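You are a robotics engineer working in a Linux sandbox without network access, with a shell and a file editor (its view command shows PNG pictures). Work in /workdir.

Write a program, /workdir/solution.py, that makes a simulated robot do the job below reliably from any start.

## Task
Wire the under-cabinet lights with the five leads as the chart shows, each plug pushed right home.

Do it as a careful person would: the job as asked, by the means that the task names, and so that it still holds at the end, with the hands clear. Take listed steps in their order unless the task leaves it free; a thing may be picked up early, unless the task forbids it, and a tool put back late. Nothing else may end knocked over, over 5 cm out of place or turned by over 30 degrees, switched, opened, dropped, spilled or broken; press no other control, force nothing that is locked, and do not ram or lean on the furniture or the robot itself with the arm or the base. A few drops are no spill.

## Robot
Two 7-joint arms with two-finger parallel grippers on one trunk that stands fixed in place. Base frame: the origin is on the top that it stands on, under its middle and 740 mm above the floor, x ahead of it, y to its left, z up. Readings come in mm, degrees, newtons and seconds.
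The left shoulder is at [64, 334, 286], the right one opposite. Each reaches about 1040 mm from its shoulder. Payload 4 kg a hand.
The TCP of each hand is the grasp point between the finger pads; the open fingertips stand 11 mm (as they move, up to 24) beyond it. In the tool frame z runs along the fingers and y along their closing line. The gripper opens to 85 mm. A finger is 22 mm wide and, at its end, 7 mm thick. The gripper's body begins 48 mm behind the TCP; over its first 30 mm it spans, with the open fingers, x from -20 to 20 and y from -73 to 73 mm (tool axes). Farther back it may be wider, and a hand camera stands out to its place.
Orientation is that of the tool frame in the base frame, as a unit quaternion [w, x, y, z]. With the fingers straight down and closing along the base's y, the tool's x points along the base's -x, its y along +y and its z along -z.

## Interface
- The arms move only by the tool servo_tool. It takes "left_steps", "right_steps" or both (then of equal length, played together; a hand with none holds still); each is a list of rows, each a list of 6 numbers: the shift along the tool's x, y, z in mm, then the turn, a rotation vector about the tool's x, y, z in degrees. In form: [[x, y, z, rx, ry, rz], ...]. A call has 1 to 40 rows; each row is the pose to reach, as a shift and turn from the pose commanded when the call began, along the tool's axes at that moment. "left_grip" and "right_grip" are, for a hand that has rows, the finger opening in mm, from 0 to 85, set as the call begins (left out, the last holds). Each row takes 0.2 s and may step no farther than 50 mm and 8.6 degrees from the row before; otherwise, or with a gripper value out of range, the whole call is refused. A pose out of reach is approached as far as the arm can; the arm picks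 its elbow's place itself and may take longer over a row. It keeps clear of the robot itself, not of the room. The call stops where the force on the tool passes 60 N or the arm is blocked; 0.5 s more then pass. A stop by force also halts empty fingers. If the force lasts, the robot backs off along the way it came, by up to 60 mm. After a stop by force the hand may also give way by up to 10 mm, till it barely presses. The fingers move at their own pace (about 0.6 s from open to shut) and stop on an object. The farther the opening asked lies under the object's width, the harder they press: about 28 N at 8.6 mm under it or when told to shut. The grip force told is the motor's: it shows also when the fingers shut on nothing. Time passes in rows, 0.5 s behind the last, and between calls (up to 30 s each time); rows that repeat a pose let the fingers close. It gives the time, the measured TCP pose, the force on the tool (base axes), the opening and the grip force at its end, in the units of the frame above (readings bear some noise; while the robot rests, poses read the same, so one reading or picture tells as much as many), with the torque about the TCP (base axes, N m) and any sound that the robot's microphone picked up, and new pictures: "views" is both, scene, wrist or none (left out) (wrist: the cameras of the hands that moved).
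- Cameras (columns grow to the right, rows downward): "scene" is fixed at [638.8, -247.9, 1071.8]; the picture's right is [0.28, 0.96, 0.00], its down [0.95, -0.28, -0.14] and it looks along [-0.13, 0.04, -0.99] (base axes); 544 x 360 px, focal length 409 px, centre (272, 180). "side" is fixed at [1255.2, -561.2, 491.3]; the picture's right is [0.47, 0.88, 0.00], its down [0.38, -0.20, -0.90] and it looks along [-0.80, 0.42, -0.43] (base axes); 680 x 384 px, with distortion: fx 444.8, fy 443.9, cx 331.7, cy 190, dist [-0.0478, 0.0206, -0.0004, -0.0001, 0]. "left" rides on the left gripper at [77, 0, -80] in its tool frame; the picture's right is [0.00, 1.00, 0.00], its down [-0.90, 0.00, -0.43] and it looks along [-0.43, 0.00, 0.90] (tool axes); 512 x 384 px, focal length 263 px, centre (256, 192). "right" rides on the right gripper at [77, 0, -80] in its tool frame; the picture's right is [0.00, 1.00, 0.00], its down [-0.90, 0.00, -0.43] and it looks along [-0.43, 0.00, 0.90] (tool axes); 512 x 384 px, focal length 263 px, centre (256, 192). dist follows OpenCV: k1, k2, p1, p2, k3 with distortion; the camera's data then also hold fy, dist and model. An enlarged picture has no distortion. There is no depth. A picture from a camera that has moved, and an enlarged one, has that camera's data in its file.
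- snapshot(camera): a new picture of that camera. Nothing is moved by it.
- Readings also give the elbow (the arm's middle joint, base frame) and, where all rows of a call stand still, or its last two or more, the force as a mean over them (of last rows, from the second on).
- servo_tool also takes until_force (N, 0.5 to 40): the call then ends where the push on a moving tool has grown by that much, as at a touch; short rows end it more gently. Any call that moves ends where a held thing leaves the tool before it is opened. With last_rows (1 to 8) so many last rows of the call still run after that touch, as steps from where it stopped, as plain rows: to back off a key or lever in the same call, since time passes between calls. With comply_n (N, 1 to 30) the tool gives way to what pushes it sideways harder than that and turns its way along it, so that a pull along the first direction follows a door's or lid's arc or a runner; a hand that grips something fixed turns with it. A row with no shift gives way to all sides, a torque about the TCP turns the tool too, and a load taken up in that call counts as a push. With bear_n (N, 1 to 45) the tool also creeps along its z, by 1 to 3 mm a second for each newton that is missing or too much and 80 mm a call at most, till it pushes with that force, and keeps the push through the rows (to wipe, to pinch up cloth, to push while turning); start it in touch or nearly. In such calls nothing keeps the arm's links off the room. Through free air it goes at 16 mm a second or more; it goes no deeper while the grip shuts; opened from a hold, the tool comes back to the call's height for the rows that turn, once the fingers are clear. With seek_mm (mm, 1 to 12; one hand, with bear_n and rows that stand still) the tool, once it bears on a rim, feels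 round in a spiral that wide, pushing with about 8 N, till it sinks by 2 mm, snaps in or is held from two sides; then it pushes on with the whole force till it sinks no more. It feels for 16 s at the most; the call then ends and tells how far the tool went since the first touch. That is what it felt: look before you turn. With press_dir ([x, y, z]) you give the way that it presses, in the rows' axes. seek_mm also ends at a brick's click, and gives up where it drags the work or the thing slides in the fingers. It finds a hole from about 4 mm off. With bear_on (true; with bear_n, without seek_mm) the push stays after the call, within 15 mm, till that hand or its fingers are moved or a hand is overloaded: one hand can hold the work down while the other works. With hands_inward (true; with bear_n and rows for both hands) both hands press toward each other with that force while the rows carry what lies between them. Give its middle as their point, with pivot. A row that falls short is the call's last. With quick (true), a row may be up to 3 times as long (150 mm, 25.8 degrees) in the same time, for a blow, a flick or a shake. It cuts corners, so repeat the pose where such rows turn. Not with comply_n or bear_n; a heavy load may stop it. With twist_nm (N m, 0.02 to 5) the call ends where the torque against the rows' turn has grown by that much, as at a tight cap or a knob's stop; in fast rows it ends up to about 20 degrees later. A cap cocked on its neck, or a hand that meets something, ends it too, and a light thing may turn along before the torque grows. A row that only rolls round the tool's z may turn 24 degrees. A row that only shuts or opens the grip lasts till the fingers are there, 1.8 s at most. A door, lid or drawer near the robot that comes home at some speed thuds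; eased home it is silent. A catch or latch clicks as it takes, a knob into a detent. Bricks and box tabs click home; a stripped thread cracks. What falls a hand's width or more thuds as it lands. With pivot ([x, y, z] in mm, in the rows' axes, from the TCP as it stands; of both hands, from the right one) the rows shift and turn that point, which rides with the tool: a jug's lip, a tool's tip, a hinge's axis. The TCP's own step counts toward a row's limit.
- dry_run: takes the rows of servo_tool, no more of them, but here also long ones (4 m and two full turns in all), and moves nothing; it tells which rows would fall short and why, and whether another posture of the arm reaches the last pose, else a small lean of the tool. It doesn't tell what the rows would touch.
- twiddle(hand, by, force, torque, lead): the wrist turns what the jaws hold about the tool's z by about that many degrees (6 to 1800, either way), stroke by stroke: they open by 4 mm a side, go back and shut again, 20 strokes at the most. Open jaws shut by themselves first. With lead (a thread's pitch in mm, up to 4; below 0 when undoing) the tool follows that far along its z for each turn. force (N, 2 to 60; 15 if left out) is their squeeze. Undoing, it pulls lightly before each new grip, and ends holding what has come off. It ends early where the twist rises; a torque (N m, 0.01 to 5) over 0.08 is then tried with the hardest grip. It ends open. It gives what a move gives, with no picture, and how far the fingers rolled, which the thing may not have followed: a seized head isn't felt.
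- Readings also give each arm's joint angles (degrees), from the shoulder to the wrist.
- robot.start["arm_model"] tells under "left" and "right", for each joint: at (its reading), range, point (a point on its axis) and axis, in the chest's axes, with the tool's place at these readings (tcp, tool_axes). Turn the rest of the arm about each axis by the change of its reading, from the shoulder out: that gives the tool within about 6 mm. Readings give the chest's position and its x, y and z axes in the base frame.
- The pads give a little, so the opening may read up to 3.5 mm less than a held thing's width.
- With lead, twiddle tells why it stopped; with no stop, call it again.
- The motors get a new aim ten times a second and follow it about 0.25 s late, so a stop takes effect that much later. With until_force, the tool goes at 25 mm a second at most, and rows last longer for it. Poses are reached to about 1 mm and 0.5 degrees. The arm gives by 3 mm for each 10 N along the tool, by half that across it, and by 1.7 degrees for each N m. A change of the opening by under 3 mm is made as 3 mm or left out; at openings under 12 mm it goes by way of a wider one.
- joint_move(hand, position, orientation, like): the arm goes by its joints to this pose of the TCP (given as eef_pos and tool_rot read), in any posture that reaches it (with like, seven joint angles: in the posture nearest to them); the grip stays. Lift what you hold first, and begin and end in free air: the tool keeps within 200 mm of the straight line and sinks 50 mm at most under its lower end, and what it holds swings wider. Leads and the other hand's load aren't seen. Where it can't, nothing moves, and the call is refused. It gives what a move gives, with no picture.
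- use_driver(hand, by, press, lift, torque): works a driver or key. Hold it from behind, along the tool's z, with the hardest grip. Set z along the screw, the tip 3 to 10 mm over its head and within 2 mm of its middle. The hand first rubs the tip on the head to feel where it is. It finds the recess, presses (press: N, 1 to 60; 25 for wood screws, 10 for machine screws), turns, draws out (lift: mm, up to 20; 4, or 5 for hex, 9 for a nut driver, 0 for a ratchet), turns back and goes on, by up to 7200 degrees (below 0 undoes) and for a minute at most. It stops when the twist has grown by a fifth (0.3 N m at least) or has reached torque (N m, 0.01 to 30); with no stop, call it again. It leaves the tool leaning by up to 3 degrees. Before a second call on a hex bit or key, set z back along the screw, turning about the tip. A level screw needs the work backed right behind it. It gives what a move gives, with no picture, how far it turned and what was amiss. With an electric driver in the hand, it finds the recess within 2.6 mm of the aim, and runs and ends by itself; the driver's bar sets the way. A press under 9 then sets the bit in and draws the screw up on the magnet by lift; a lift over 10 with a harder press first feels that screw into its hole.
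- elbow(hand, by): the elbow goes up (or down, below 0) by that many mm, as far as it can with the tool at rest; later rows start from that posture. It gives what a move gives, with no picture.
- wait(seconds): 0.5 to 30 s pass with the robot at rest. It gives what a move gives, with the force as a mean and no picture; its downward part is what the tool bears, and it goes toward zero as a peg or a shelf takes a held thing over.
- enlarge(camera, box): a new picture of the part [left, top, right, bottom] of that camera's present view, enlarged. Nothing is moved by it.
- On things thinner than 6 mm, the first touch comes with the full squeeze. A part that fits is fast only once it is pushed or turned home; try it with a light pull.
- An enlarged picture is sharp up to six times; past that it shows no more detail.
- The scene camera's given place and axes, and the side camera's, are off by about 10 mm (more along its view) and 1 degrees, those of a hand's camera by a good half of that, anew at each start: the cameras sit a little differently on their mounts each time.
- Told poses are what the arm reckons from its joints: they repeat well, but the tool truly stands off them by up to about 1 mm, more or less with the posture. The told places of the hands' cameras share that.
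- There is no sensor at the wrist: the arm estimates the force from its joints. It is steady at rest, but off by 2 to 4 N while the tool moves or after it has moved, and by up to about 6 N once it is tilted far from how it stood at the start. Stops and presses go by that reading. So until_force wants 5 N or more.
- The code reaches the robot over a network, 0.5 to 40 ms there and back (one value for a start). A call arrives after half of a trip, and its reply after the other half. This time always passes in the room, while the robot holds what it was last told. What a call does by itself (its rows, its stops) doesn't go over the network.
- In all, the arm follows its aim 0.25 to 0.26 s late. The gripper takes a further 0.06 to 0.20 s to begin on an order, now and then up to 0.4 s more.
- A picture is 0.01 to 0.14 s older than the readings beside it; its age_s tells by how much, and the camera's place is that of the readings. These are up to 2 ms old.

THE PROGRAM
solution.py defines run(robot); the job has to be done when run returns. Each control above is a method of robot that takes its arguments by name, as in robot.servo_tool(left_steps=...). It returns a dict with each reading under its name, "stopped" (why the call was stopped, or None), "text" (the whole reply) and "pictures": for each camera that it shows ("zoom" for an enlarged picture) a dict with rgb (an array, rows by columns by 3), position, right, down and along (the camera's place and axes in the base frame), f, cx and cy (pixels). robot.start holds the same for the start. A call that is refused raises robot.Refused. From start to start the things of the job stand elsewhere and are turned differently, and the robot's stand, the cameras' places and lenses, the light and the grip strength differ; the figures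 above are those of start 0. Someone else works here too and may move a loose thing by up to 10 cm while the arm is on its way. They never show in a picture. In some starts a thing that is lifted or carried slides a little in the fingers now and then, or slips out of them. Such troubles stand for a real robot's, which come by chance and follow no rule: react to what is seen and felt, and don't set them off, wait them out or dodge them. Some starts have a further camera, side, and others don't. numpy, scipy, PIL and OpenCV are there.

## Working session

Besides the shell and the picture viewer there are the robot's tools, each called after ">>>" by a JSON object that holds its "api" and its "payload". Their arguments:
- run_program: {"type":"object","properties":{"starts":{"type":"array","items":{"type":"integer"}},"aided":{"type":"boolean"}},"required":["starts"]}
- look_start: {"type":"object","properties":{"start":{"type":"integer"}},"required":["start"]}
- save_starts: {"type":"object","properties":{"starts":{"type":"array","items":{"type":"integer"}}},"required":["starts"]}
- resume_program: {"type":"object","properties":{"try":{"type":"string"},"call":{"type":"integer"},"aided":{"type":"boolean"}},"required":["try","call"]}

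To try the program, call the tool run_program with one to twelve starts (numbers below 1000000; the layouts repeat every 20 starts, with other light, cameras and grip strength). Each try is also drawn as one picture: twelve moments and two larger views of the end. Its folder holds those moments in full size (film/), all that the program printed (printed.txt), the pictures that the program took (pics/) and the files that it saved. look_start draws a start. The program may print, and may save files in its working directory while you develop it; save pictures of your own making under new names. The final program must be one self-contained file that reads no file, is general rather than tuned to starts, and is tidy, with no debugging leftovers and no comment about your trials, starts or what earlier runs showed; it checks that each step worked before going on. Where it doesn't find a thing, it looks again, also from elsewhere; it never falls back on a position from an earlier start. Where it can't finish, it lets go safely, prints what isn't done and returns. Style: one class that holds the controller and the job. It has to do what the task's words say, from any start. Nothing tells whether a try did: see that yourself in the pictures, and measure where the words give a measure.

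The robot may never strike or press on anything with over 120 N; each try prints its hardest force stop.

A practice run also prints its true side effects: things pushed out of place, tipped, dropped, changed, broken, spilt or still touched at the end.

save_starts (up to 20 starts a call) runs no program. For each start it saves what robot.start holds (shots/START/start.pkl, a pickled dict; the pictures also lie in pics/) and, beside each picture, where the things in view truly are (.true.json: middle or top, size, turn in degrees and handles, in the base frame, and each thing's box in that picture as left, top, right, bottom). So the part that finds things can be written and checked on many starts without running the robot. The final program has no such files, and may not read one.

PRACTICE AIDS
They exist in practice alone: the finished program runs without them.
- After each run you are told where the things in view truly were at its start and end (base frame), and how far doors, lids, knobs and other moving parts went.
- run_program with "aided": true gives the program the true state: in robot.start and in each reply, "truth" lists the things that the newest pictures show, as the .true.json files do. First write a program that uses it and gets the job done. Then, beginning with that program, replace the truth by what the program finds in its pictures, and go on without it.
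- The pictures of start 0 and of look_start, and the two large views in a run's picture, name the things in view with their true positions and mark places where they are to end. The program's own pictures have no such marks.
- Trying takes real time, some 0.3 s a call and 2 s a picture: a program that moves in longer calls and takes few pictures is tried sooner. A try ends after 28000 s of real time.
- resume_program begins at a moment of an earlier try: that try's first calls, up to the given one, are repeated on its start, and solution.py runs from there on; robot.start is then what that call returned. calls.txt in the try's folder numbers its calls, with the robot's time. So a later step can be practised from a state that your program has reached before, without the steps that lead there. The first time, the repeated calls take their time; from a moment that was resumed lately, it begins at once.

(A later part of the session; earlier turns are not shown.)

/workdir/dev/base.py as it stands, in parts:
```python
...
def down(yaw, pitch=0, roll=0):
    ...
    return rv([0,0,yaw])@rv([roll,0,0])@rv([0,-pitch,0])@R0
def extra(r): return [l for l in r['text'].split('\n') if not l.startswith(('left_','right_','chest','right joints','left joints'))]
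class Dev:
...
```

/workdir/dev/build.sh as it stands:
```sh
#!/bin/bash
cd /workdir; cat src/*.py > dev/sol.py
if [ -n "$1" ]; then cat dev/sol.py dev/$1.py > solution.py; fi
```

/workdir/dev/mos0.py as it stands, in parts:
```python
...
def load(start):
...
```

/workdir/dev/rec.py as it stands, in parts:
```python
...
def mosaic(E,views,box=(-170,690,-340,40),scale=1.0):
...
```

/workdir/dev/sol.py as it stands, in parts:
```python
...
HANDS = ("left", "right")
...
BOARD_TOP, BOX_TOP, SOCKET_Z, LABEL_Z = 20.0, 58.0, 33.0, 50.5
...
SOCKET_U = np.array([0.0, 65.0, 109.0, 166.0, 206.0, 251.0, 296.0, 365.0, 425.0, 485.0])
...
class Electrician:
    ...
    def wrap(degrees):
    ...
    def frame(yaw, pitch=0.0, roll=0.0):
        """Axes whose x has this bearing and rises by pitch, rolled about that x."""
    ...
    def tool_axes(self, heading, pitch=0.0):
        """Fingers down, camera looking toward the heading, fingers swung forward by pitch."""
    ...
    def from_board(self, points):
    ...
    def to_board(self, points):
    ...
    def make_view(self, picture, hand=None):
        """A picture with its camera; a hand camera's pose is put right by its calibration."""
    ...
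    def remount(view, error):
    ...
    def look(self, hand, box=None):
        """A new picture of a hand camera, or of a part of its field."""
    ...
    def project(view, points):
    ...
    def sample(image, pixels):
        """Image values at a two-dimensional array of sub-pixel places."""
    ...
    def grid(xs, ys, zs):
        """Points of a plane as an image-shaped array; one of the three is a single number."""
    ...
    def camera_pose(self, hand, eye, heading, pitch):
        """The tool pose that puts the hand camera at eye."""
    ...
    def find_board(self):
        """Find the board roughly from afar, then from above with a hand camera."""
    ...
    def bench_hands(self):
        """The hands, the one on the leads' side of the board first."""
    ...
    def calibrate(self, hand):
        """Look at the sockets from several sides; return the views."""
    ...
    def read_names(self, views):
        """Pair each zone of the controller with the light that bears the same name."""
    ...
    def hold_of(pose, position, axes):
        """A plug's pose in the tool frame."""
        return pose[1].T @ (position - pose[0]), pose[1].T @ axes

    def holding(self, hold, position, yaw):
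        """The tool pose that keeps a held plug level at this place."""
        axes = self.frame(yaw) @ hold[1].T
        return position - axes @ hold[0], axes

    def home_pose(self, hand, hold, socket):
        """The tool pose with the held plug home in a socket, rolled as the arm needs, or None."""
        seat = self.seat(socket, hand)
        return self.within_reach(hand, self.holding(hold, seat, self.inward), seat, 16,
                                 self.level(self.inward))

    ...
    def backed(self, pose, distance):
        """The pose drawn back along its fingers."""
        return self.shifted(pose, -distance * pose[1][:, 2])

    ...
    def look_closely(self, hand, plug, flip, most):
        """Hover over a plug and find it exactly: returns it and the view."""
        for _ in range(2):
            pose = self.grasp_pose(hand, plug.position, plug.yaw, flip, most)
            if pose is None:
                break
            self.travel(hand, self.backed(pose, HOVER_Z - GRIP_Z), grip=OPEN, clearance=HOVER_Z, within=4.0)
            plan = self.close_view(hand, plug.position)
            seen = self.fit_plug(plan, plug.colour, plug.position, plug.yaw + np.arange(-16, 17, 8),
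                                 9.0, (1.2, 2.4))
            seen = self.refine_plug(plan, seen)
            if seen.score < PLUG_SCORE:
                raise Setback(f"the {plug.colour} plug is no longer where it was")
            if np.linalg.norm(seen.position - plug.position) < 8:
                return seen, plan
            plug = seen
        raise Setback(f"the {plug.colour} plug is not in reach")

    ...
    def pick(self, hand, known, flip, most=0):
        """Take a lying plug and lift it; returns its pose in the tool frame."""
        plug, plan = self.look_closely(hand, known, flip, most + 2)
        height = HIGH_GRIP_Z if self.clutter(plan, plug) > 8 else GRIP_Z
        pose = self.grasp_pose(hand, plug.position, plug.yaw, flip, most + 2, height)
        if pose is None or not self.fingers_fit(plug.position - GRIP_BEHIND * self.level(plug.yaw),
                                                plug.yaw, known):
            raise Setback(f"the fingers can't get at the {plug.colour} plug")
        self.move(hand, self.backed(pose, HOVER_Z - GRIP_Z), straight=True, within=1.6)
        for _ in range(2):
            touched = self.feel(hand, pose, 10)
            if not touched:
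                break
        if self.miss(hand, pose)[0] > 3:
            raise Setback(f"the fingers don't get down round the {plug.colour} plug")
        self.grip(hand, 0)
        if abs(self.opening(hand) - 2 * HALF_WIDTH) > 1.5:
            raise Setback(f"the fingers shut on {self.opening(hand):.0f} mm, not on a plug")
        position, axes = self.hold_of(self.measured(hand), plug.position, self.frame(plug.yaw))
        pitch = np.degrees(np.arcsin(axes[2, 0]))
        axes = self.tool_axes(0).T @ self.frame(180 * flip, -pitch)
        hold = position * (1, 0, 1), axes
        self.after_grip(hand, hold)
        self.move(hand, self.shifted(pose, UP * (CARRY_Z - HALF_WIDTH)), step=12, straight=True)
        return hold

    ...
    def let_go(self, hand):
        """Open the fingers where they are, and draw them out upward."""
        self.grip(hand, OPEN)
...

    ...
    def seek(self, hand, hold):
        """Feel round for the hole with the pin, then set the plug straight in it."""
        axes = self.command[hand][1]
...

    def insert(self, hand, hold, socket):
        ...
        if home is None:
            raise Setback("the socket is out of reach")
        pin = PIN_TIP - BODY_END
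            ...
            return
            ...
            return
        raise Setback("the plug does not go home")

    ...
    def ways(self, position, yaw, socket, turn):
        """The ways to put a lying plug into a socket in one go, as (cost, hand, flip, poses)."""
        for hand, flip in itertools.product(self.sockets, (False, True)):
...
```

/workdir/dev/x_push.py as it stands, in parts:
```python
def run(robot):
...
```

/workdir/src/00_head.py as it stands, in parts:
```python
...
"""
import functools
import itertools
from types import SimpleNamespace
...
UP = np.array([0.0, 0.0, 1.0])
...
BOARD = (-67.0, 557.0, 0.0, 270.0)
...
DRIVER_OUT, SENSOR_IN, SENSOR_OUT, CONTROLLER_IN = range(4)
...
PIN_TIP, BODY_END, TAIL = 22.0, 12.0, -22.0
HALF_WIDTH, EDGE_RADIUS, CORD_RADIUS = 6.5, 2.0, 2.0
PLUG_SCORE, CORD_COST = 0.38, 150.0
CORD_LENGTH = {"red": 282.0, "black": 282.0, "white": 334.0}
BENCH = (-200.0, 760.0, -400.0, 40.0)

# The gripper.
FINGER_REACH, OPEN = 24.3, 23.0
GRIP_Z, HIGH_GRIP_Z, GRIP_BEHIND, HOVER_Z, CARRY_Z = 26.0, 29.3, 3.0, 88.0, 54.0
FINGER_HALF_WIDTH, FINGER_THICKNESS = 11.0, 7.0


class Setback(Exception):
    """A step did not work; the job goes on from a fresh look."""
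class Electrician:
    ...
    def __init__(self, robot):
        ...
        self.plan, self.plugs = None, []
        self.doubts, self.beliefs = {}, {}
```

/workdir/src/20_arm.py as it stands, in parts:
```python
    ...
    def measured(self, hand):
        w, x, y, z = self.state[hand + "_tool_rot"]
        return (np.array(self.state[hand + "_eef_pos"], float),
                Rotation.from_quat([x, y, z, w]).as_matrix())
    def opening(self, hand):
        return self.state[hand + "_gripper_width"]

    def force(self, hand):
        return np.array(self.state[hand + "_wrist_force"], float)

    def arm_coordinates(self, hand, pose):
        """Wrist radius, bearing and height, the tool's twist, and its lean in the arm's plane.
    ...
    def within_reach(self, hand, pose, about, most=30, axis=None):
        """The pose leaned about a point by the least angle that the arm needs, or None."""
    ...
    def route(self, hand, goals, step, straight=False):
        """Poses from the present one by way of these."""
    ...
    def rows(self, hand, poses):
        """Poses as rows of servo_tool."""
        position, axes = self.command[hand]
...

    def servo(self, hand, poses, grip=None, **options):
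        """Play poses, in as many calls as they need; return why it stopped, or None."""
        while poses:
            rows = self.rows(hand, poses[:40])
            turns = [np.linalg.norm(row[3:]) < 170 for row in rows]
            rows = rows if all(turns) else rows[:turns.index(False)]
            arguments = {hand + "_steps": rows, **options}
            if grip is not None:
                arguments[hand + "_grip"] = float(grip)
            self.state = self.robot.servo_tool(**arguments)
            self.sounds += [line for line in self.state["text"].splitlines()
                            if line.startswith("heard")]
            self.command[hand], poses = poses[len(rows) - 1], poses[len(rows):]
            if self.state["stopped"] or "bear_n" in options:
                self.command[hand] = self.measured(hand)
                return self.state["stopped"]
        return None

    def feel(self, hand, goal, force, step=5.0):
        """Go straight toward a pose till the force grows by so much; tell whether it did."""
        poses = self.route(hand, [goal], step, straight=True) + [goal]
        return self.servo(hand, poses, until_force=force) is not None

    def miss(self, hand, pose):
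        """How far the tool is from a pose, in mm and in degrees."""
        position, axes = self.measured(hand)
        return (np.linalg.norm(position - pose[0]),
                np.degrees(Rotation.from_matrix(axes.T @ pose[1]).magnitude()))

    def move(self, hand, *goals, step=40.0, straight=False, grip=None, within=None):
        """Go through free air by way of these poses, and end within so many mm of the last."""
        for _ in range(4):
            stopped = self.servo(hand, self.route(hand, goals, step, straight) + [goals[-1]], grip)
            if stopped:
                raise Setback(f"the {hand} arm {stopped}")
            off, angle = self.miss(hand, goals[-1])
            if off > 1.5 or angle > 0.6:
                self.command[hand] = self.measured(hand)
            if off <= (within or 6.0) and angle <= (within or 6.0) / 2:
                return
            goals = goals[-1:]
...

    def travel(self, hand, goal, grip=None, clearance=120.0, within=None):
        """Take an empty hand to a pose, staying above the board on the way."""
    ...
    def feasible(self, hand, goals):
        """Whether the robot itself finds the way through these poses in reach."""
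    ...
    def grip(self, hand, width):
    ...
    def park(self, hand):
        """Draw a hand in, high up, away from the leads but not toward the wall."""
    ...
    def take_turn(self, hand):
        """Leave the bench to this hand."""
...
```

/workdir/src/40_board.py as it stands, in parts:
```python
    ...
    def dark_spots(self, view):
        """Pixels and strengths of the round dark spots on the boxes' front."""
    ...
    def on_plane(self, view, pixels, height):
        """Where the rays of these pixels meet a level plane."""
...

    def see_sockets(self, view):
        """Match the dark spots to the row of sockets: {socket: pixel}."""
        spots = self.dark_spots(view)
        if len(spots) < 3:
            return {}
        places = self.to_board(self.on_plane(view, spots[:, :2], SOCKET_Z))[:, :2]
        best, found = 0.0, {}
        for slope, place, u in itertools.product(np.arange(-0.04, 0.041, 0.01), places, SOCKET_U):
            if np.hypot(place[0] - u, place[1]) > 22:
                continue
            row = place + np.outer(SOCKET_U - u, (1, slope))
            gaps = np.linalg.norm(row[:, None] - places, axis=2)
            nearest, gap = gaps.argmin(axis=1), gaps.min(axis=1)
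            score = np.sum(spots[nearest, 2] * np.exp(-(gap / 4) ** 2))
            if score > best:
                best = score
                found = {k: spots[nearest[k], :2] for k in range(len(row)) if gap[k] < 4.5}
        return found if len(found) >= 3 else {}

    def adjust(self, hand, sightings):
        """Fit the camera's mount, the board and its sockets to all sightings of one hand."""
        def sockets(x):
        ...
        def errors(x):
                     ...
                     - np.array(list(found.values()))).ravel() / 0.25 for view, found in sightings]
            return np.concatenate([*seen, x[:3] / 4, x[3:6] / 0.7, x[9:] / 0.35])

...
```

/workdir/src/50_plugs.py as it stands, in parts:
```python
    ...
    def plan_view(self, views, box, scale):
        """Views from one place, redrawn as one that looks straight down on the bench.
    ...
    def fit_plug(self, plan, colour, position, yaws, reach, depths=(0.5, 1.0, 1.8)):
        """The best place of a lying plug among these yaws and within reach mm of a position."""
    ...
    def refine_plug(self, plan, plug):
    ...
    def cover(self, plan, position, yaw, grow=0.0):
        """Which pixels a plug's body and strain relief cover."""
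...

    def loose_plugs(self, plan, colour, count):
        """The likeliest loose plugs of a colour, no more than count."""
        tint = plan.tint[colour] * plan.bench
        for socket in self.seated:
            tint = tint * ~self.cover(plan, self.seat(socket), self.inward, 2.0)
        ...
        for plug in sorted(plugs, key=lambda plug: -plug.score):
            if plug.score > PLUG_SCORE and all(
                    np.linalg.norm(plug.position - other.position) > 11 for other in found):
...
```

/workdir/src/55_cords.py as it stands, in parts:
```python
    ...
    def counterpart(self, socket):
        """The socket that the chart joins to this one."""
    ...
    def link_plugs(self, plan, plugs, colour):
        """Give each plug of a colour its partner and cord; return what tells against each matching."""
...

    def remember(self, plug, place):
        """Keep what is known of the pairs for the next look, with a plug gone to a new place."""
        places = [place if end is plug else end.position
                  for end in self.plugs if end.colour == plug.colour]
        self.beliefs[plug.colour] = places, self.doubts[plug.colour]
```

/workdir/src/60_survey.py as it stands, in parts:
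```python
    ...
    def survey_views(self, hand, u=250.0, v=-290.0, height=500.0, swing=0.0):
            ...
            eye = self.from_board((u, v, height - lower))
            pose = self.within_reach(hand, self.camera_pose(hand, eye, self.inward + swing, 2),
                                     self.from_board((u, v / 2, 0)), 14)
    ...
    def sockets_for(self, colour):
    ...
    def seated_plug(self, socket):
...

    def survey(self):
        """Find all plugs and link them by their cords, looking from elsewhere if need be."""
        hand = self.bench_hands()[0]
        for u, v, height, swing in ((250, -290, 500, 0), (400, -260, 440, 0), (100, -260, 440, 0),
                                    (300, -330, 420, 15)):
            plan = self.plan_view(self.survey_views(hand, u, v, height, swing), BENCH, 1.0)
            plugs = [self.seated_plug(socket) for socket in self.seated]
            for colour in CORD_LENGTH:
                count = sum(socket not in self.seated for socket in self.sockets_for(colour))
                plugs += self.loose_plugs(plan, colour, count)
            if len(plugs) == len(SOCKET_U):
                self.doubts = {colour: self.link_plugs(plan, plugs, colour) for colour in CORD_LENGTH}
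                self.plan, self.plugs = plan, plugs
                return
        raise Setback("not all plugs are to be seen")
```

View /workdir/v/a.png

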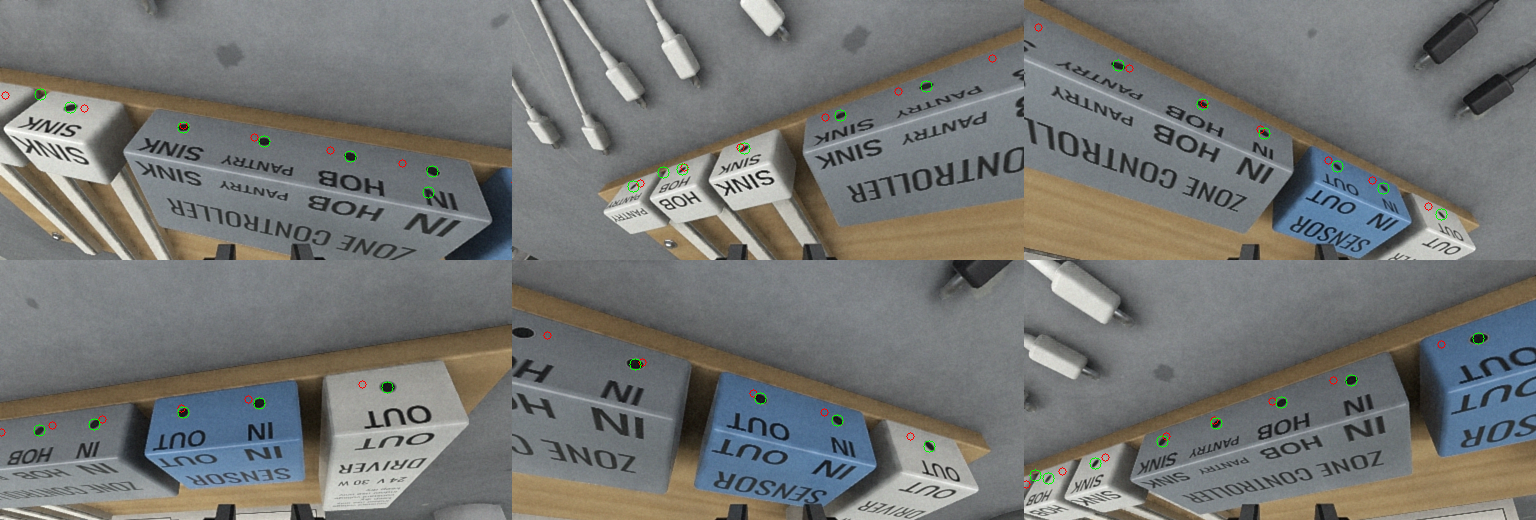

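```bash
cd /workdir && cat runs/013_start42/printed.txt | cut -c1-200; cat dev/mos0.py; cat > dev/lay.py <<'EOF'
import json,numpy as np,glob
B={9:(250,-110,0),3:(700,110,180),7:(700,110,180),18:(700,110,180),6:(572,-346,135)}
for s in range(20):
    T=json.load(open(f'shots/{s}/pics/000_scene.true.json'))['things']
    x,y,a=B.get(s,(300,-110,0)); c,n=np.cos(np.radians(a)),np.sin(np.radians(a))
    out=[]
    for t in T:
        if 'plug' in t['name']:
            d=np.array(t['centre'][:2])-(x,y); out.append('%s%d,%d,%d'%(t['name'][0],d@(c,n),d@(-n,c),(t['yaw']-a+180)%360-180))
    print(s,' | '.join(' '.join(out[i:i+2]) for i in range(0,len(out),2)))
EOF
python3 dev/lay.py
```

```text
[ 300.  -139.1   52.8] [61.3 45.8 -2.7 88.   3.  46.5 24.4]
10 [0.3 6.5 1.4] [-0.6 -0.  -0.2] F [-1.6 -8.2 -3.1] [0.01, -0.45, -0.09] dj [-0.7 -1.  -0.3  2.   0.1 -1.6  0.5] [] [([300.0, -130.0, 34.0], 89, 1.0), ([365.0, -122.0, 33.0], 90, 0.0)] 
14 [0.2 6.7 1.6] [-1.3 -0.2 -0.2] F [ -1.2 -13.8  -5.5] [-0.17, -0.5, -0.1] dj [-0.9 -1.3 -0.5  2.6  0.  -2.5  0.7] [] [([300.0, -130.0, 34.0], 89, 0.0), ([365.0, -122.0, 33.0], 90, 0.0)] 
18 [0.  6.9 1.7] [-1.7 -0.1 -0.7] F [ -1.1 -18.5  -7.6] [-0.47, -0.62, -0.15] dj [-1.3 -1.5 -0.8  3.2  0.  -3.2  1.2] [] [([300.0, -130.0, 34.0], 88, 0.0), ([365.0, -122.0, 33.0], 90, 0.0)] 
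22 [-0.2 10.   1.2] [-1.9 -0.2 -0.7] F [ -0.5 -21.5 -10.3] [-0.46, -0.49, -0.09] dj [-1.6 -1.9 -0.9  4.1 -0.1 -4.   1.5] [] [([300.0, -127.0, 34.0], 88, 0.0), ([365.0, -122.0, 33.0], 90, 0.0)] 
26 [ 0.1 14.1  1.2] [-1.8 -0.2 -0.5] F [ -0.1 -21.9 -10.8] [-0.44, -0.4, -0.09] dj [-1.7 -2.1 -0.9  4.7  0.  -4.2  1.4] ['heard: snap'] [([300.0, -122.0, 34.0], 88, 0.0), ([365.0, -122.0, 33.0], 90, 0
import sys,pickle,glob,numpy as np,cv2
sys.path.insert(0,'dev')
from sol import *
from types import SimpleNamespace as NS
def load(start):
    d=glob.glob(f'runs/00[789]_start{start}')[0]
    E=Electrician(NS(start=pickle.load(open(f'shots/{start%20}/start.pkl','rb'))))
    D=pickle.load(open(d+'/d.pkl','rb'))
    E.origin,E.board_yaw,E.mount,E.sockets=D['origin'],D['yaw'],D['mount'],D['sockets']
    for v in D['sv']+D['cal']: v.rgb=v.rgb.astype(np.float32)
    return E,D
if __name__=='__main__':
    outs=[]
    for s in [x if x!=34 else 4 for x in range(20,40)]:
        E,D=load(s)
        us,vs=np.arange(-170,690,1.0),np.arange(20,-340,-1.0)
        P=E.from_board(E.grid(us,vs,4))
        M=np.zeros((len(vs),len(us),3),np.float32)
        for v in D['sv']:
            rgb,seen=E.rectify(v,P); M[seen]=rgb[seen]
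        im=cv2.resize(M[...,::-1].astype(np.uint8),None,fx=0.55,fy=0.55,interpolation=cv2.INTER_AREA); cv2.putText(im,str(s),(3,14),0,0.5,(0,255,255),1)
        outs.append(im)
    cv2.imwrite('v/a.png',np.vstack([np.hstack(outs[i:i+4]) for i in range(0,20,4)]))
    print(D["truth"][:2])
0 r-101,-48,-6 r-49,-53,-6 | b112,-114,-27 b158,-138,-27 | w262,-42,-28 w308,-67,-28 | w295,-142,3 w347,-139,3 | w460,-171,-34 w503,-200,-34
1 r-63,-83,19 r-13,-66,19 | b77,-88,-23 b125,-109,-23 | w266,-70,25 w313,-47,25 | w363,-72,-12 w414,-87,-14 | w533,-149,24 w581,-127,24
2 r-28,-153,23 r20,-132,23 | b16,-65,17 b66,-50,17 | w156,-89,12 w207,-79,12 | w342,-49,-23 w390,-69,-23 | w494,-129,-5 w546,-133,-5
3 r-44,-122,-22 r3,-142,-22 | b131,-119,7 b182,-112,8 | w177,-39,-7 w229,-46,-7 | w373,-66,23 w421,-46,23 | w468,-143,-5 w520,-148,-5
4 r-63,-64,-8 r-11,-70,-8 | b66,-41,-19 b116,-58,-19 | w152,-117,37 w212,-56,23 | w298,-42,-35 w342,-71,-31 | w493,-47,-6 w545,-52,-6
5 r-69,-137,-30 r-24,-163,-30 | b43,-82,-11 b94,-92,-11 | w271,-82,19 w320,-65,19 | w382,-66,-5 w434,-70,-5 | w503,-47,-28 w548,-71,-28
6 r-90,-62,-17 r-41,-77,-17 | b45,-82,-10 b96,-91,-10 | w224,-82,1 w276,-82,1 | w381,-83,-10 w433,-92,-10 | w531,-68,17 w580,-53,17
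7 r-17,-167,22 r30,-147,22 | b122,-89,27 b169,-65,27 | w251,-78,32 w295,-50,32 | w395,-98,19 w438,-88,22 | w502,-83,-32 w547,-111,-28
8 r-51,-161,3 r1,-158,3 | b78,-102,19 b127,-86,19 | w279,-53,-14 w329,-66,-14 | w419,-60,-17 w469,-76,-17 | w561,-36,10 w612,-28,10
9 r-51,-71,-18 r-1,-87,-18 | b73,-102,17 b122,-86,17 | w245,-88,0 w297,-89,0 | w413,-51,3 w465,-48,3 | w509,-76,5 w561,-72,5
10 r-63,-101,-19 r-13,-117,-19 | b129,-43,-12 b180,-54,-12 | w261,-69,-29 w307,-94,-29 | w361,-132,-28 w407,-156,-28 | w469,-168,0 w521,-169,0
11 r37,-158,27 r83,-135,27 | b143,-154,-23 b191,-176,-24 | w134,-50,-2 w186,-52,-2 | w373,-118,26 w420,-95,26 | w482,-162,-12 w533,-173,-12
12 r-57,-169,-3 r-5,-172,-3 | b107,-106,18 b156,-90,18 | w203,-110,29 w248,-85,29 | w381,-59,-21 w429,-78,-21 | w571,-79,32 w616,-51,32
13 r-58,-97,-15 r-8,-111,-15 | b99,-138,-21 b148,-156,-20 | w131,-46,-29 w176,-72,-29 | w332,-78,32 w376,-50,32 | w557,-88,-21 w605,-106,-21
14 r-90,-136,37 r-48,-105,37 | b148,-149,-23 b196,-168,-23 | w268,-45,-34 w311,-74,-34 | w386,-53,-23 w434,-73,-23 | w504,-151,31 w548,-124,31
15 r-34,-162,31 r11,-135,31 | b19,-50,12 b70,-39,12 | w196,-71,18 w245,-55,18 | w349,-47,6 w401,-42,6 | w462,-184,24 w510,-163,24
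16 r-70,-62,-4 r-18,-66,-4 | b130,-126,-11 b181,-136,-11 | w274,-91,16 w324,-77,14 | w394,-127,11 w435,-120,6 | w471,-148,13 w522,-136,13
17 r-46,-169,14 r5,-157,14 | b91,-93,4 b143,-90,4 | w260,-54,-25 w307,-76,-25 | w309,-136,-13 w359,-148,-13 | w393,-54,7 w445,-48,7
18 r-82,-141,-8 r-31,-148,-8 | b123,-122,30 b168,-96,30 | w248,-80,5 w299,-75,5 | w413,-45,-12 w464,-55,-12 | w524,-115,-8 w576,-123,-8
19 r-65,-176,23 r-17,-156,23 | b118,-82,-29 b163,-107,-29 | w247,-116,36 w290,-86,35 | w391,-50,-15 w442,-62,-14 | w537,-149,-10 w588,-157,-10
```

```bash
cd /workdir && cat > dev/seq.py <<'EOF'
from rec import *
# usage: seq.py u0 u1 scale cols run[:a-b] ...
u0,u1,sc,cols=float(sys.argv[1]),float(sys.argv[2]),float(sys.argv[3]),int(sys.argv[4]); out=[]
for a in sys.argv[5:]:
    name,*rng=a.split(':'); E,R=load(name); S=[r for r in R if r['kind']=='survey']
    idx=range(len(S)) if not rng else [int(x) for x in rng[0].split(',')] if '-' not in rng[0][1:] else range(int(rng[0].split('-')[0]),min(len(S),int(rng[0].split('-')[1])+1))
    for k in idx:
        r=S[k]; im=cv2.resize(mosaic(E,r['views'],(u0,u1,-300,20)),None,fx=sc,fy=sc,interpolation=cv2.INTER_AREA)
        cv2.putText(im,f"{name[9:]}:{k} n{r['n']}",(3,im.shape[0]-5),0,0.45,(0,255,255),1); im[:,-2:]=0; im[-1]=0; out.append(im)
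while len(out)%cols: out.append(out[0]*0)
cv2.imwrite('v/a.png',np.vstack([np.hstack(out[i:i+cols]) for i in range(0,len(out),cols)]))
print(len(out))
EOF
python3 dev/seq.py 100 620 0.56 6 012_start40:0-11 012_start47:0-11 012_start42:4-9 && echo ok
```

```text
30
ok
```

View /workdir/v/a.png

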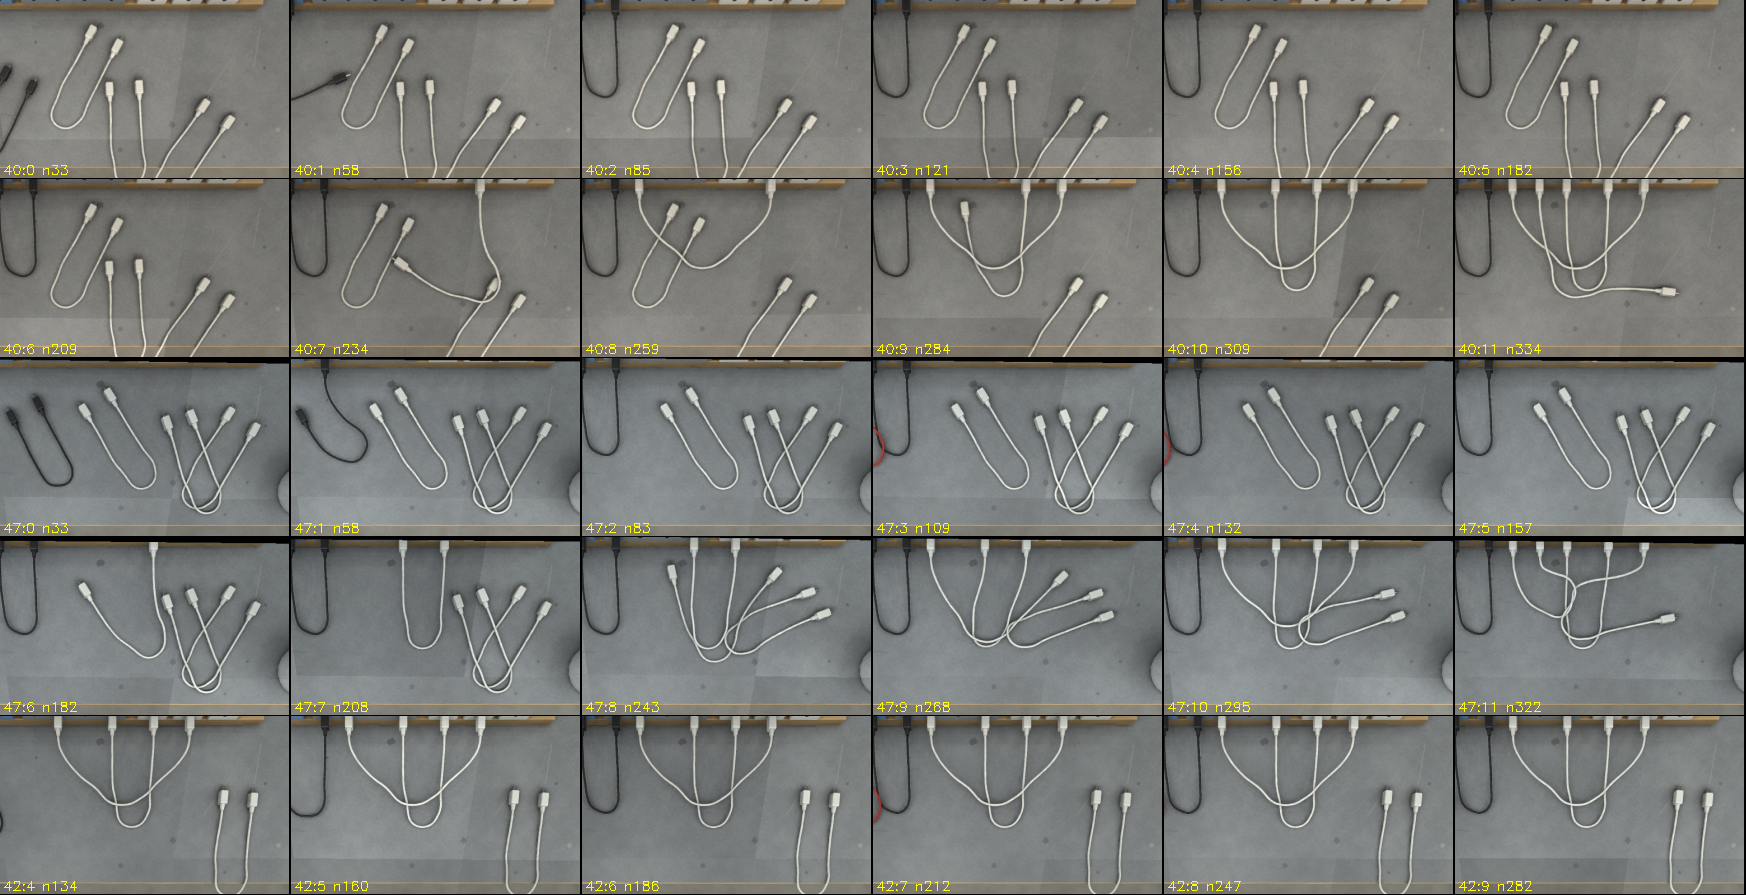

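```bash
cd /workdir && python3 - <<'EOF'
import json,numpy as np
B={9:(250,-110,0),3:(700,110,180),7:(700,110,180),18:(700,110,180),6:(572,-346,135)}
for s in range(20):
    T=json.load(open(f'shots/{s}/pics/000_scene.true.json'))['things']
    x,y,a=B.get(s,(300,-110,0)); c,n=np.cos(np.radians(a)),np.sin(np.radians(a))
    uv=lambda p:(int((np.array(p[:2])-(x,y))@(c,n)),int((np.array(p[:2])-(x,y))@(-n,c)))
    C=[(uv(p)[1],p[2]) for t in T if 'lead' in t['name'] for p in t['corners']]
    print(s,min(C),[(t['name'][:12],uv(t.get('centre',t.get('top'))),int(t.get('top_z',t.get('foot_top_z',[0,0])[1]))) for t in T if not any(k in t['name'] for k in('lead','plug','socket','light','driver','sensor','controller','board','chart'))])
EOF
python3 - <<'EOF'
import cv2,numpy as np
ims=[cv2.imread(f'/workdir/shots/{s}/pics/000_scene.png') for s in (0,3,6,7,10,15)]
cv2.imwrite('/workdir/v/a.png',np.vstack([np.hstack(ims[:3]),np.hstack(ims[3:])]))
EOF
```

```text
0 (-333, -2.0) []
1 (-296, 2.0) []
2 (-297, 2.0) []
3 (-311, 1.0) []
4 (-227, 2.0) []
5 (-276, 2.0) []
6 (-253, 2.0) []
7 (-291, 2.0) []
8 (-297, 2.0) []
9 (-253, 2.0) []
10 (-333, -2.0) []
11 (-332, -1.0) []
12 (-306, 1.0) []
13 (-285, 2.0) []
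14 (-296, 2.0) []
15 (-331, -1.0) []
16 (-305, 1.0) []
17 (-307, 1.0) []
18 (-285, 2.0) []
19 (-318, 1.0) []
```

View /workdir/v/a.png

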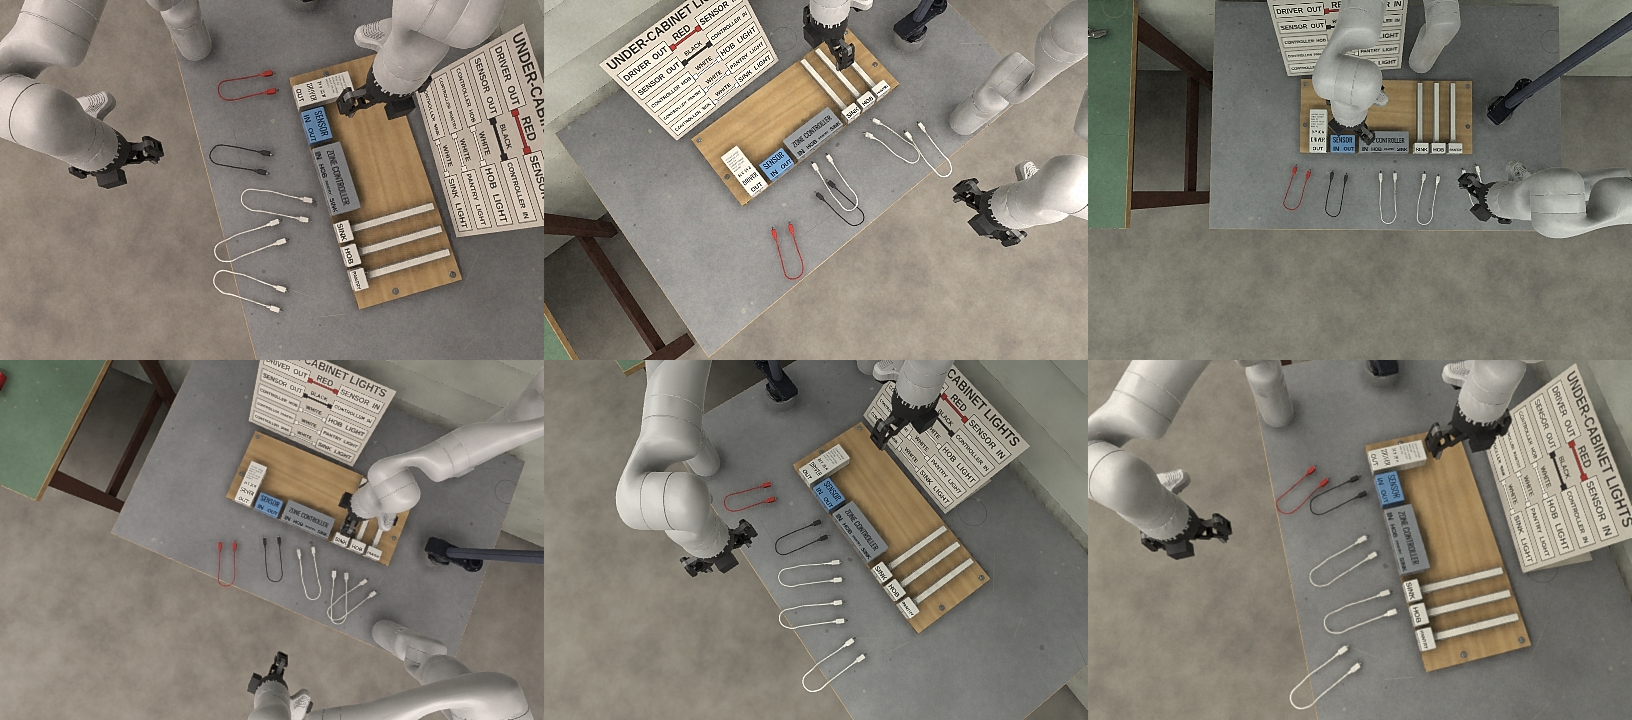

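```bash
cd /workdir && python3 - <<'EOF'
import re
p='src/40_board.py'; s=open(p).read()
old=s[s.index("    def see_sockets"):s.index("    def adjust")]
new='''    def see_sockets(self, view):
        """Match the dark spots to the row of sockets: {socket: pixel}."""
        spots = self.dark_spots(view)
        if len(spots) < 4:
            return {}
        places = self.to_board(self.on_plane(view, spots[:, :2], SOCKET_Z))[:, :2]
        anchors = [(place, u) for place in places for u in SOCKET_U
                   if np.hypot(place[0] - u, place[1]) < 26]
        best, found = 0.0, {}
        for (place, u), slope, scale in itertools.product(
                anchors, np.arange(-0.04, 0.041, 0.01), np.arange(0.82, 1.19, 0.02)):
            row = place + scale * np.outer(SOCKET_U - u, (1, slope))
            gaps = np.linalg.norm(row[:, None] - places, axis=2)
            nearest, gap = gaps.argmin(axis=1), gaps.min(axis=1)
            score = np.sum(spots[nearest, 2] * np.exp(-(gap / 3) ** 2)) * (1 - abs(scale - 1) / 2)
            if score > best:
                best = score
                found = {k: spots[nearest[k], :2] for k in range(len(row)) if gap[k] < 4.0}
        return found if len(found) >= 4 else {}

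'''
s=s.replace(old,new)
s=s.replace("x[:3] / 4, x[3:6] / 0.7","x[:3] / (4, 4, 10), x[3:6] / 0.7")
open(p,'w').write(s)
EOF
dev/build.sh; cat > dev/t45.py <<'EOF'
from rec import *
import json
def pic(f):
    j=json.load(open(f[:-4]+'.json')); j['rgb']=cv2.imread(f)[...,::-1]; return j
E,R=load('012_start45'); d='runs/012_start45/pics/'; S=[]
for f in sorted(glob.glob(d+'*left.png'))[1:]:
    v=E.make_view(pic(f),'left'); fd=E.see_sockets(v)
    if fd: S.append((v,fd)); e=E.adjust('left',S)
    print(list(fd),round(e,2),E.mount['left'].round(1),E.origin.round(1),round(E.board_yaw,2))
import mos0
for s in range(20,40):
    if s==34: continue
    E,D=mos0.load(s); out=[]
    for h in HANDS:
        m=E.mount[h].copy(); old=E.sockets[h].copy(); E.mount[h]=np.zeros(6); S=[]; E.origin=E.origin+(4,-4,0)
        for v in [v for v in D['cal'] if v.hand==h]:
            E.remount(v,E.mount[h]); fd=E.see_sockets(v)
            if fd: S.append((v,fd)); e=E.adjust(h,S)
        out+=[[len(f) for _,f in S],round(e,2),m[2].round(1),np.abs(E.sockets[h]-old).max().round(1)]
    print(s,*out)
EOF
python3 dev/t45.py
```

```text
[3, 4, 5, 6, 7] 0.0 [ 0.5 -2.  19.9  0.1  0.3  0.3] [ 296.3 -107.8    0. ] -0.15
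[5, 6, 7, 8, 9] 0.01 [-3.6 -4.5 18.6 -0.2  0.5  0.2] [ 300.  -111.1    0. ] 0.16
[0, 1, 2, 3, 4, 5] 0.02 [-3.4 -4.  18.6 -0.   0.5  0.2] [ 299.9 -110.7    0. ] 0.11
[0, 1, 2, 3, 4] 0.02 [-3.6 -4.2 18.6 -0.1  0.4  0.3] [ 300.3 -110.2    0. ] 0.0
[0, 1, 2, 3] 0.05 [-3.7 -4.4 18.5 -0.1  0.5  0.3] [ 300.2 -110.4    0. ] 0.03
[2, 3, 4, 5, 6, 7, 8] 0.06 [-3.6 -4.5 18.4 -0.1  0.4  0.3] [ 300.2 -110.4    0. ] 0.02Traceback (most recent call last):
  File "/workdir/dev/t45.py", line 15, in <module>
    m=E.mount[h].copy(); old=E.sockets[h].copy(); E.mount[h]=np.zeros(6); S=[]; E.origin=E.origin+(4,-4,0)
                             ~~~~~~~~~^^^
KeyError: 'left'
```

```bash
cd /workdir && sed -i 's/    for h in HANDS:/    for h in list(E.sockets):/' dev/t45.py && python3 dev/t45.py | tail -19
```

```text
20 [6, 4, 6, 6, 5] 0.06 3.7 0.0
21 [6, 4, 6, 6, 5] 0.14 1.3 0.0
22 [6, 4, 6, 6, 5] 0.05 12.9 0.1
23 [5, 4, 6, 6, 5] 0.06 4.8 0.1
24 [6, 4, 6, 6, 5] 0.07 -0.0 0.2
25 [6, 4, 6, 7, 6] 0.08 -7.7 0.3
26 [6, 4, 6, 6, 5] 0.11 6.9 0.0
27 [6, 4, 6, 6, 5] 0.09 -2.3 0.0
28 [6, 4, 6, 7, 6] 0.1 -7.1 0.3
29 [6, 4, 6, 6, 5] 0.09 0.6 0.0
30 [6, 4, 6, 6, 5] 0.07 4.8 0.0
31 [6, 4, 6, 6, 5] 0.06 5.1 0.2
32 [6, 4, 6, 6, 5] 0.06 -5.0 0.0
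33 [6, 4, 6, 6, 5] 0.09 3.0 0.3
35 [6, 4, 6, 6, 5] 0.11 4.4 0.3
36 [6, 4, 6, 6, 5] 0.07 4.0 0.0
37 [6, 4, 6, 6, 5] 0.04 13.1 0.1
38 [5, 4, 6, 6, 5] 0.02 12.7 0.2
39 [6, 4, 6, 6, 5] 0.09 -5.4 0.2
```

```bash
cd /workdir && python3 - <<'EOF'
p='src/00_head.py'; s=open(p).read()
s=s.replace("import functools\n","import collections\nimport functools\n")
s=s.replace('''BENCH = (-200.0, 760.0, -400.0, 40.0)
''','''PIN = PIN_TIP - BODY_END

# The part of the bench that is surveyed, and the part where plugs may be laid down.
BENCH = (-200.0, 760.0, -400.0, 40.0)
LAYING = (-100.0, 600.0, -235.0, -45.0)
''')
s=s.replace('''FINGER_REACH, OPEN = 24.3, 23.0
GRIP_Z, HIGH_GRIP_Z, GRIP_BEHIND, HOVER_Z, CARRY_Z = 26.0, 29.3, 3.0, 88.0, 54.0
FINGER_HALF_WIDTH, FINGER_THICKNESS = 11.0, 7.0
''','''FINGER_REACH, FINGER_HALF_WIDTH, FINGER_THICKNESS, OPEN = 24.3, 11.0, 7.0, 21.0
GRIP_Z, HIGH_GRIP_Z, GRIP_BEHIND, HOVER_Z, EYE_Z, CARRY_Z = 26.0, 29.3, 3.0, 90.0, 188.0, 54.0
PUSH_LIMIT, ROUNDS = 46.0, 40
''')
s=s.replace('''        self.doubts, self.beliefs = {}, {}
''','''        self.doubts, self.beliefs = {}, {}
        self.held = None
        self.attempts, self.tries = [], collections.Counter()
        self.seats_in_doubt = False
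''')
open(p,'w').write(s)

p='src/20_arm.py'; s=open(p).read()
old=s[s.index("    def servo("):s.index("    def travel(")]
new='''    def servo(self, hand, poses, grip=None, **options):
        """Play poses, in as many calls as they need; return why it stopped, or None."""
        while poses:
            rows = self.rows(hand, poses[:40])
            turns = [np.linalg.norm(row[3:]) < 170 for row in rows]
            rows = rows if all(turns) else rows[:turns.index(False)]
            arguments = {hand + "_steps": rows, **options}
            if grip is not None:
                arguments[hand + "_grip"] = float(grip)
            self.state = self.robot.servo_tool(**arguments)
            heard = [line for line in self.state["text"].splitlines() if line.startswith("heard")]
            self.sounds += heard
            self.seats_in_doubt |= any("pop" in sound for sound in heard)
            self.command[hand], poses = poses[len(rows) - 1], poses[len(rows):]
            if self.state["stopped"] or "bear_n" in options:
                self.command[hand] = self.measured(hand)
                return self.state["stopped"]
        return None

    def miss(self, hand, pose):
        """How far the tool is from a pose, in mm and in degrees."""
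        position, axes = self.measured(hand)
        return (np.linalg.norm(position - pose[0]),
                np.degrees(Rotation.from_matrix(axes.T @ pose[1]).magnitude()))

    def go(self, hand, goals, step, straight=True, **options):
        """One go by way of these poses; an arm that falls short goes on from where it is."""
        stopped = self.servo(hand, self.route(hand, goals, step, straight) + [goals[-1]], **options)
        off, angle = self.miss(hand, goals[-1])
        if off > 1.5 or angle > 0.6:
            self.command[hand] = self.measured(hand)
        return stopped

    def feel(self, hand, goal, force, step=5.0):
        """Go straight toward a pose till the force grows by so much; tell whether it did."""
        return self.go(hand, [goal], step, until_force=force) is not None

    def move(self, hand, *goals, step=40.0, straight=False, grip=None, within=None):
        """Go through free air by way of these poses, and end within so many mm of the last."""
        for _ in range(4):
            stopped = self.go(hand, goals, step, straight, grip=grip)
            if stopped:
                raise Setback(f"the {hand} arm {stopped}")
            off, angle = self.miss(hand, goals[-1])
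            if off <= (within or 6.0) and angle <= (within or 6.0) / 2:
                return
            goals = goals[-1:]
        if within and (off > within + 2 or angle > 3):
            raise Setback(f"the {hand} arm fell {off:.0f} mm and {angle:.0f} degrees short")

'''
s=s.replace(old,new); open(p,'w').write(s)

p='src/50_plugs.py'; s=open(p).read()
s=s.replace('''    def loose_plugs(self, plan, colour, count):
        """The likeliest loose plugs of a colour, no more than count."""
        tint = plan.tint[colour] * plan.bench
''','''    def loose_plugs(self, plan, colour, count, least_score):
        """The likeliest loose plugs of a colour, no more than count."""
        margin = np.ones((int(20 / plan.scale),) * 2, np.uint8)
        tint = plan.tint[colour] * cv2.dilate(plan.bench.astype(np.uint8), margin)
''').replace("if plug.score > PLUG_SCORE and all(","if plug.score > least_score and all(")
open(p,'w').write(s)

p='src/55_cords.py'; s=open(p).read()
old=s[s.index("    def remember("):]
new='''    def remember(self, plug, place):
        """Keep what is known of the pairs for the next look, with a plug gone to a new place."""
        places = [place if end is plug else end.position
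                  for end in self.plugs if end.colour == plug.colour]
        self.beliefs[plug.colour] = places, self.doubts[plug.colour]

'''
s=s.replace(old,new); open(p,'w').write(s)

p='src/60_survey.py'; s=open(p).read()
s=s.replace("self.inward + swing, 2),","self.inward + swing, 4),")
old=s[s.index("    def survey(self)"):]
new='''    def survey(self):
        """Find all plugs and link them by their cords, looking from elsewhere if need be."""
        hand, self.plugs = self.bench_hands()[0], []
        for *vantage, least_score in ((250, -290, 500, 0, PLUG_SCORE), (400, -260, 440, 0, PLUG_SCORE),
                                      (100, -260, 440, 0, PLUG_SCORE), (300, -330, 420, 15, 0.3),
                                      (250, -230, 500, 0, 0.22)):
            plan = self.plan_view(self.survey_views(hand, *vantage), BENCH, 1.0)
            plugs = [self.seated_plug(socket) for socket in self.seated]
            for colour in CORD_LENGTH:
                count = sum(socket not in self.seated for socket in self.sockets_for(colour))
                plugs += self.loose_plugs(plan, colour, count, least_score)
            if len(plugs) < len(SOCKET_U):
                continue
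            self.doubts = {colour: self.link_plugs(plan, plugs, colour) for colour in CORD_LENGTH}
            self.plan, self.plugs = plan, plugs
            unsure = [plug for plug in plugs if plug.socket is not None and plug.certainty < 12]
            if not unsure:
                return
            self.remember(unsure[0], unsure[0].position)
        if not self.plugs:
            raise Setback("not all plugs are to be seen")

'''
s=s.replace(old,new); open(p,'w').write(s)
EOF
cat > src/70_hands.py <<'EOF'
    # ------------------------------------------------------------------ poses round a plug

    def upright_pose(self, hand, point, heading, most, height):
        """The tool pose over a point on the bench, leaning by no more than most, or None."""
        point = point * (1, 1, 0)
        upright = (point + UP * height, self.tool_axes(heading))
        pose = self.within_reach(hand, upright, point + UP * HALF_WIDTH, most)
        if pose is None:
            return None
        sag = np.abs(pose[1][2, :2]) @ (FINGER_HALF_WIDTH - 2, OPEN / 2 + FINGER_THICKNESS - 2)
        return self.backed(pose, sag)

    def grasp_pose(self, hand, position, yaw, flip, most=0, height=GRIP_Z):
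        """The tool pose that takes a lying plug, from behind or flipped, or None."""
        return self.upright_pose(hand, position - GRIP_BEHIND * self.level(yaw), yaw + 180 * flip,
                                 most, height)

    @staticmethod
    def hold_of(pose, position, axes):
        """A plug's pose in the tool frame."""
        return pose[1].T @ (position - pose[0]), pose[1].T @ axes

    def holding(self, hold, position, yaw):
        """The tool pose that keeps a held plug level at this place."""
        axes = self.frame(yaw) @ hold[1].T
        return position - axes @ hold[0], axes

    def home_pose(self, hand, hold, socket):
        """The tool pose with the held plug home in a socket, rolled as the arm needs, or None."""
        seat = self.seat(socket, hand)
        return self.within_reach(hand, self.holding(hold, seat, self.inward), seat, 16,
                                 self.level(self.inward))

    @staticmethod
    def shifted(pose, shift):
        return pose[0] + shift, pose[1]

    def backed(self, pose, distance):
        """The pose drawn back along its fingers."""
        return self.shifted(pose, -distance * pose[1][:, 2])

    @staticmethod
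    def lean_of(pose):
        return np.degrees(np.arccos(np.clip(-pose[1][2, 2], -1, 1)))

    # ------------------------------------------------------------------ a close look

    def look_down(self, hand, position, heading):
        """A fine plan view round a place, from as nearly above it as the arm allows."""
        for behind in (15, 45, 77):
            eye = position * (1, 1, 0) - behind * self.level(heading) + EYE_Z * UP
            pose = self.within_reach(hand, self.camera_pose(hand, eye, heading, 0), position, 32)
            if pose:
                self.travel(hand, pose, grip=OPEN, clearance=HOVER_Z)
                u, v, _ = self.to_board(position)
                return self.plan_view([self.look_at(hand, position, 2.2)],
                                      (u - 70, u + 70, v - 70, v + 70), 0.33)
        raise Setback(f"the {hand} hand can't look down on a plug")

    def find_again(self, plan, plug):
        """The plug as a close view shows it, near where it was taken to be."""
        seen = self.fit_plug(plan, plug.colour, plug.position, plug.yaw + np.arange(-16, 17, 8),
                             9.0, (1.2, 2.4))
        return self.refine_plug(plan, seen)

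    def look_closely(self, hand, plug, flip):
        """Hover over a plug and find it exactly: returns it and the view."""
        for _ in range(2):
            plan = self.look_down(hand, plug.position, plug.yaw + 180 * flip)
            seen = self.find_again(plan, plug)
            if seen.score < PLUG_SCORE:
                break
            if np.linalg.norm(seen.position - plug.position) < 8:
                return seen, plan
            plug = seen
        raise Setback(f"the {plug.colour} plug is no longer where it was")

    def clutter(self, plan, plug, width):
        """Square millimetres of other things beside a plug's body, up to width from its axis."""
        along = np.arange(-FINGER_HALF_WIDTH - 2, FINGER_HALF_WIDTH + 2.1) - GRIP_BEHIND
        points = self.grid(along, np.arange(-width, width + 0.1), CORD_RADIUS - HALF_WIDTH)
        things = self.things(plan) & ~self.cover(plan, plug.position, plug.yaw, 2.0)
        pixels = self.project(plan, plug.position + points @ self.frame(plug.yaw).T)
        return float(self.sample(things.astype(np.float32), pixels).sum())

    @staticmethod
    def things(plan):
        """Which pixels of the bench show a lead."""
        return (np.maximum.reduce(list(plan.tint.values())) > 0.6) & plan.bench

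    def fingers_fit(self, plug, known):
        """Whether open fingers round a plug clear the board and all other plugs."""
        extent = (FINGER_HALF_WIDTH + 1.5, OPEN / 2 + FINGER_THICKNESS + 1.5)
        fingers = self.grid(*(np.linspace(-e, e, 9) for e in extent), 0) - (GRIP_BEHIND, 0, 0)
        fingers = plug.position + fingers @ self.frame(plug.yaw).T
        u, v, _ = self.to_board(fingers).T
        if np.any((v > -1) & (u > BOARD[0] - 2) & (u < BOARD[1] + 2)):
            return False
        for other in self.plugs:
            x, y, _ = ((fingers - other.position) @ self.frame(other.yaw)).T
            if other is not known and np.any((x > TAIL + 3) & (x < PIN_TIP) & (abs(y) < HALF_WIDTH)):
                return False
        return True

    # ------------------------------------------------------------------ taking and carrying

    def holds_plug(self, hand):
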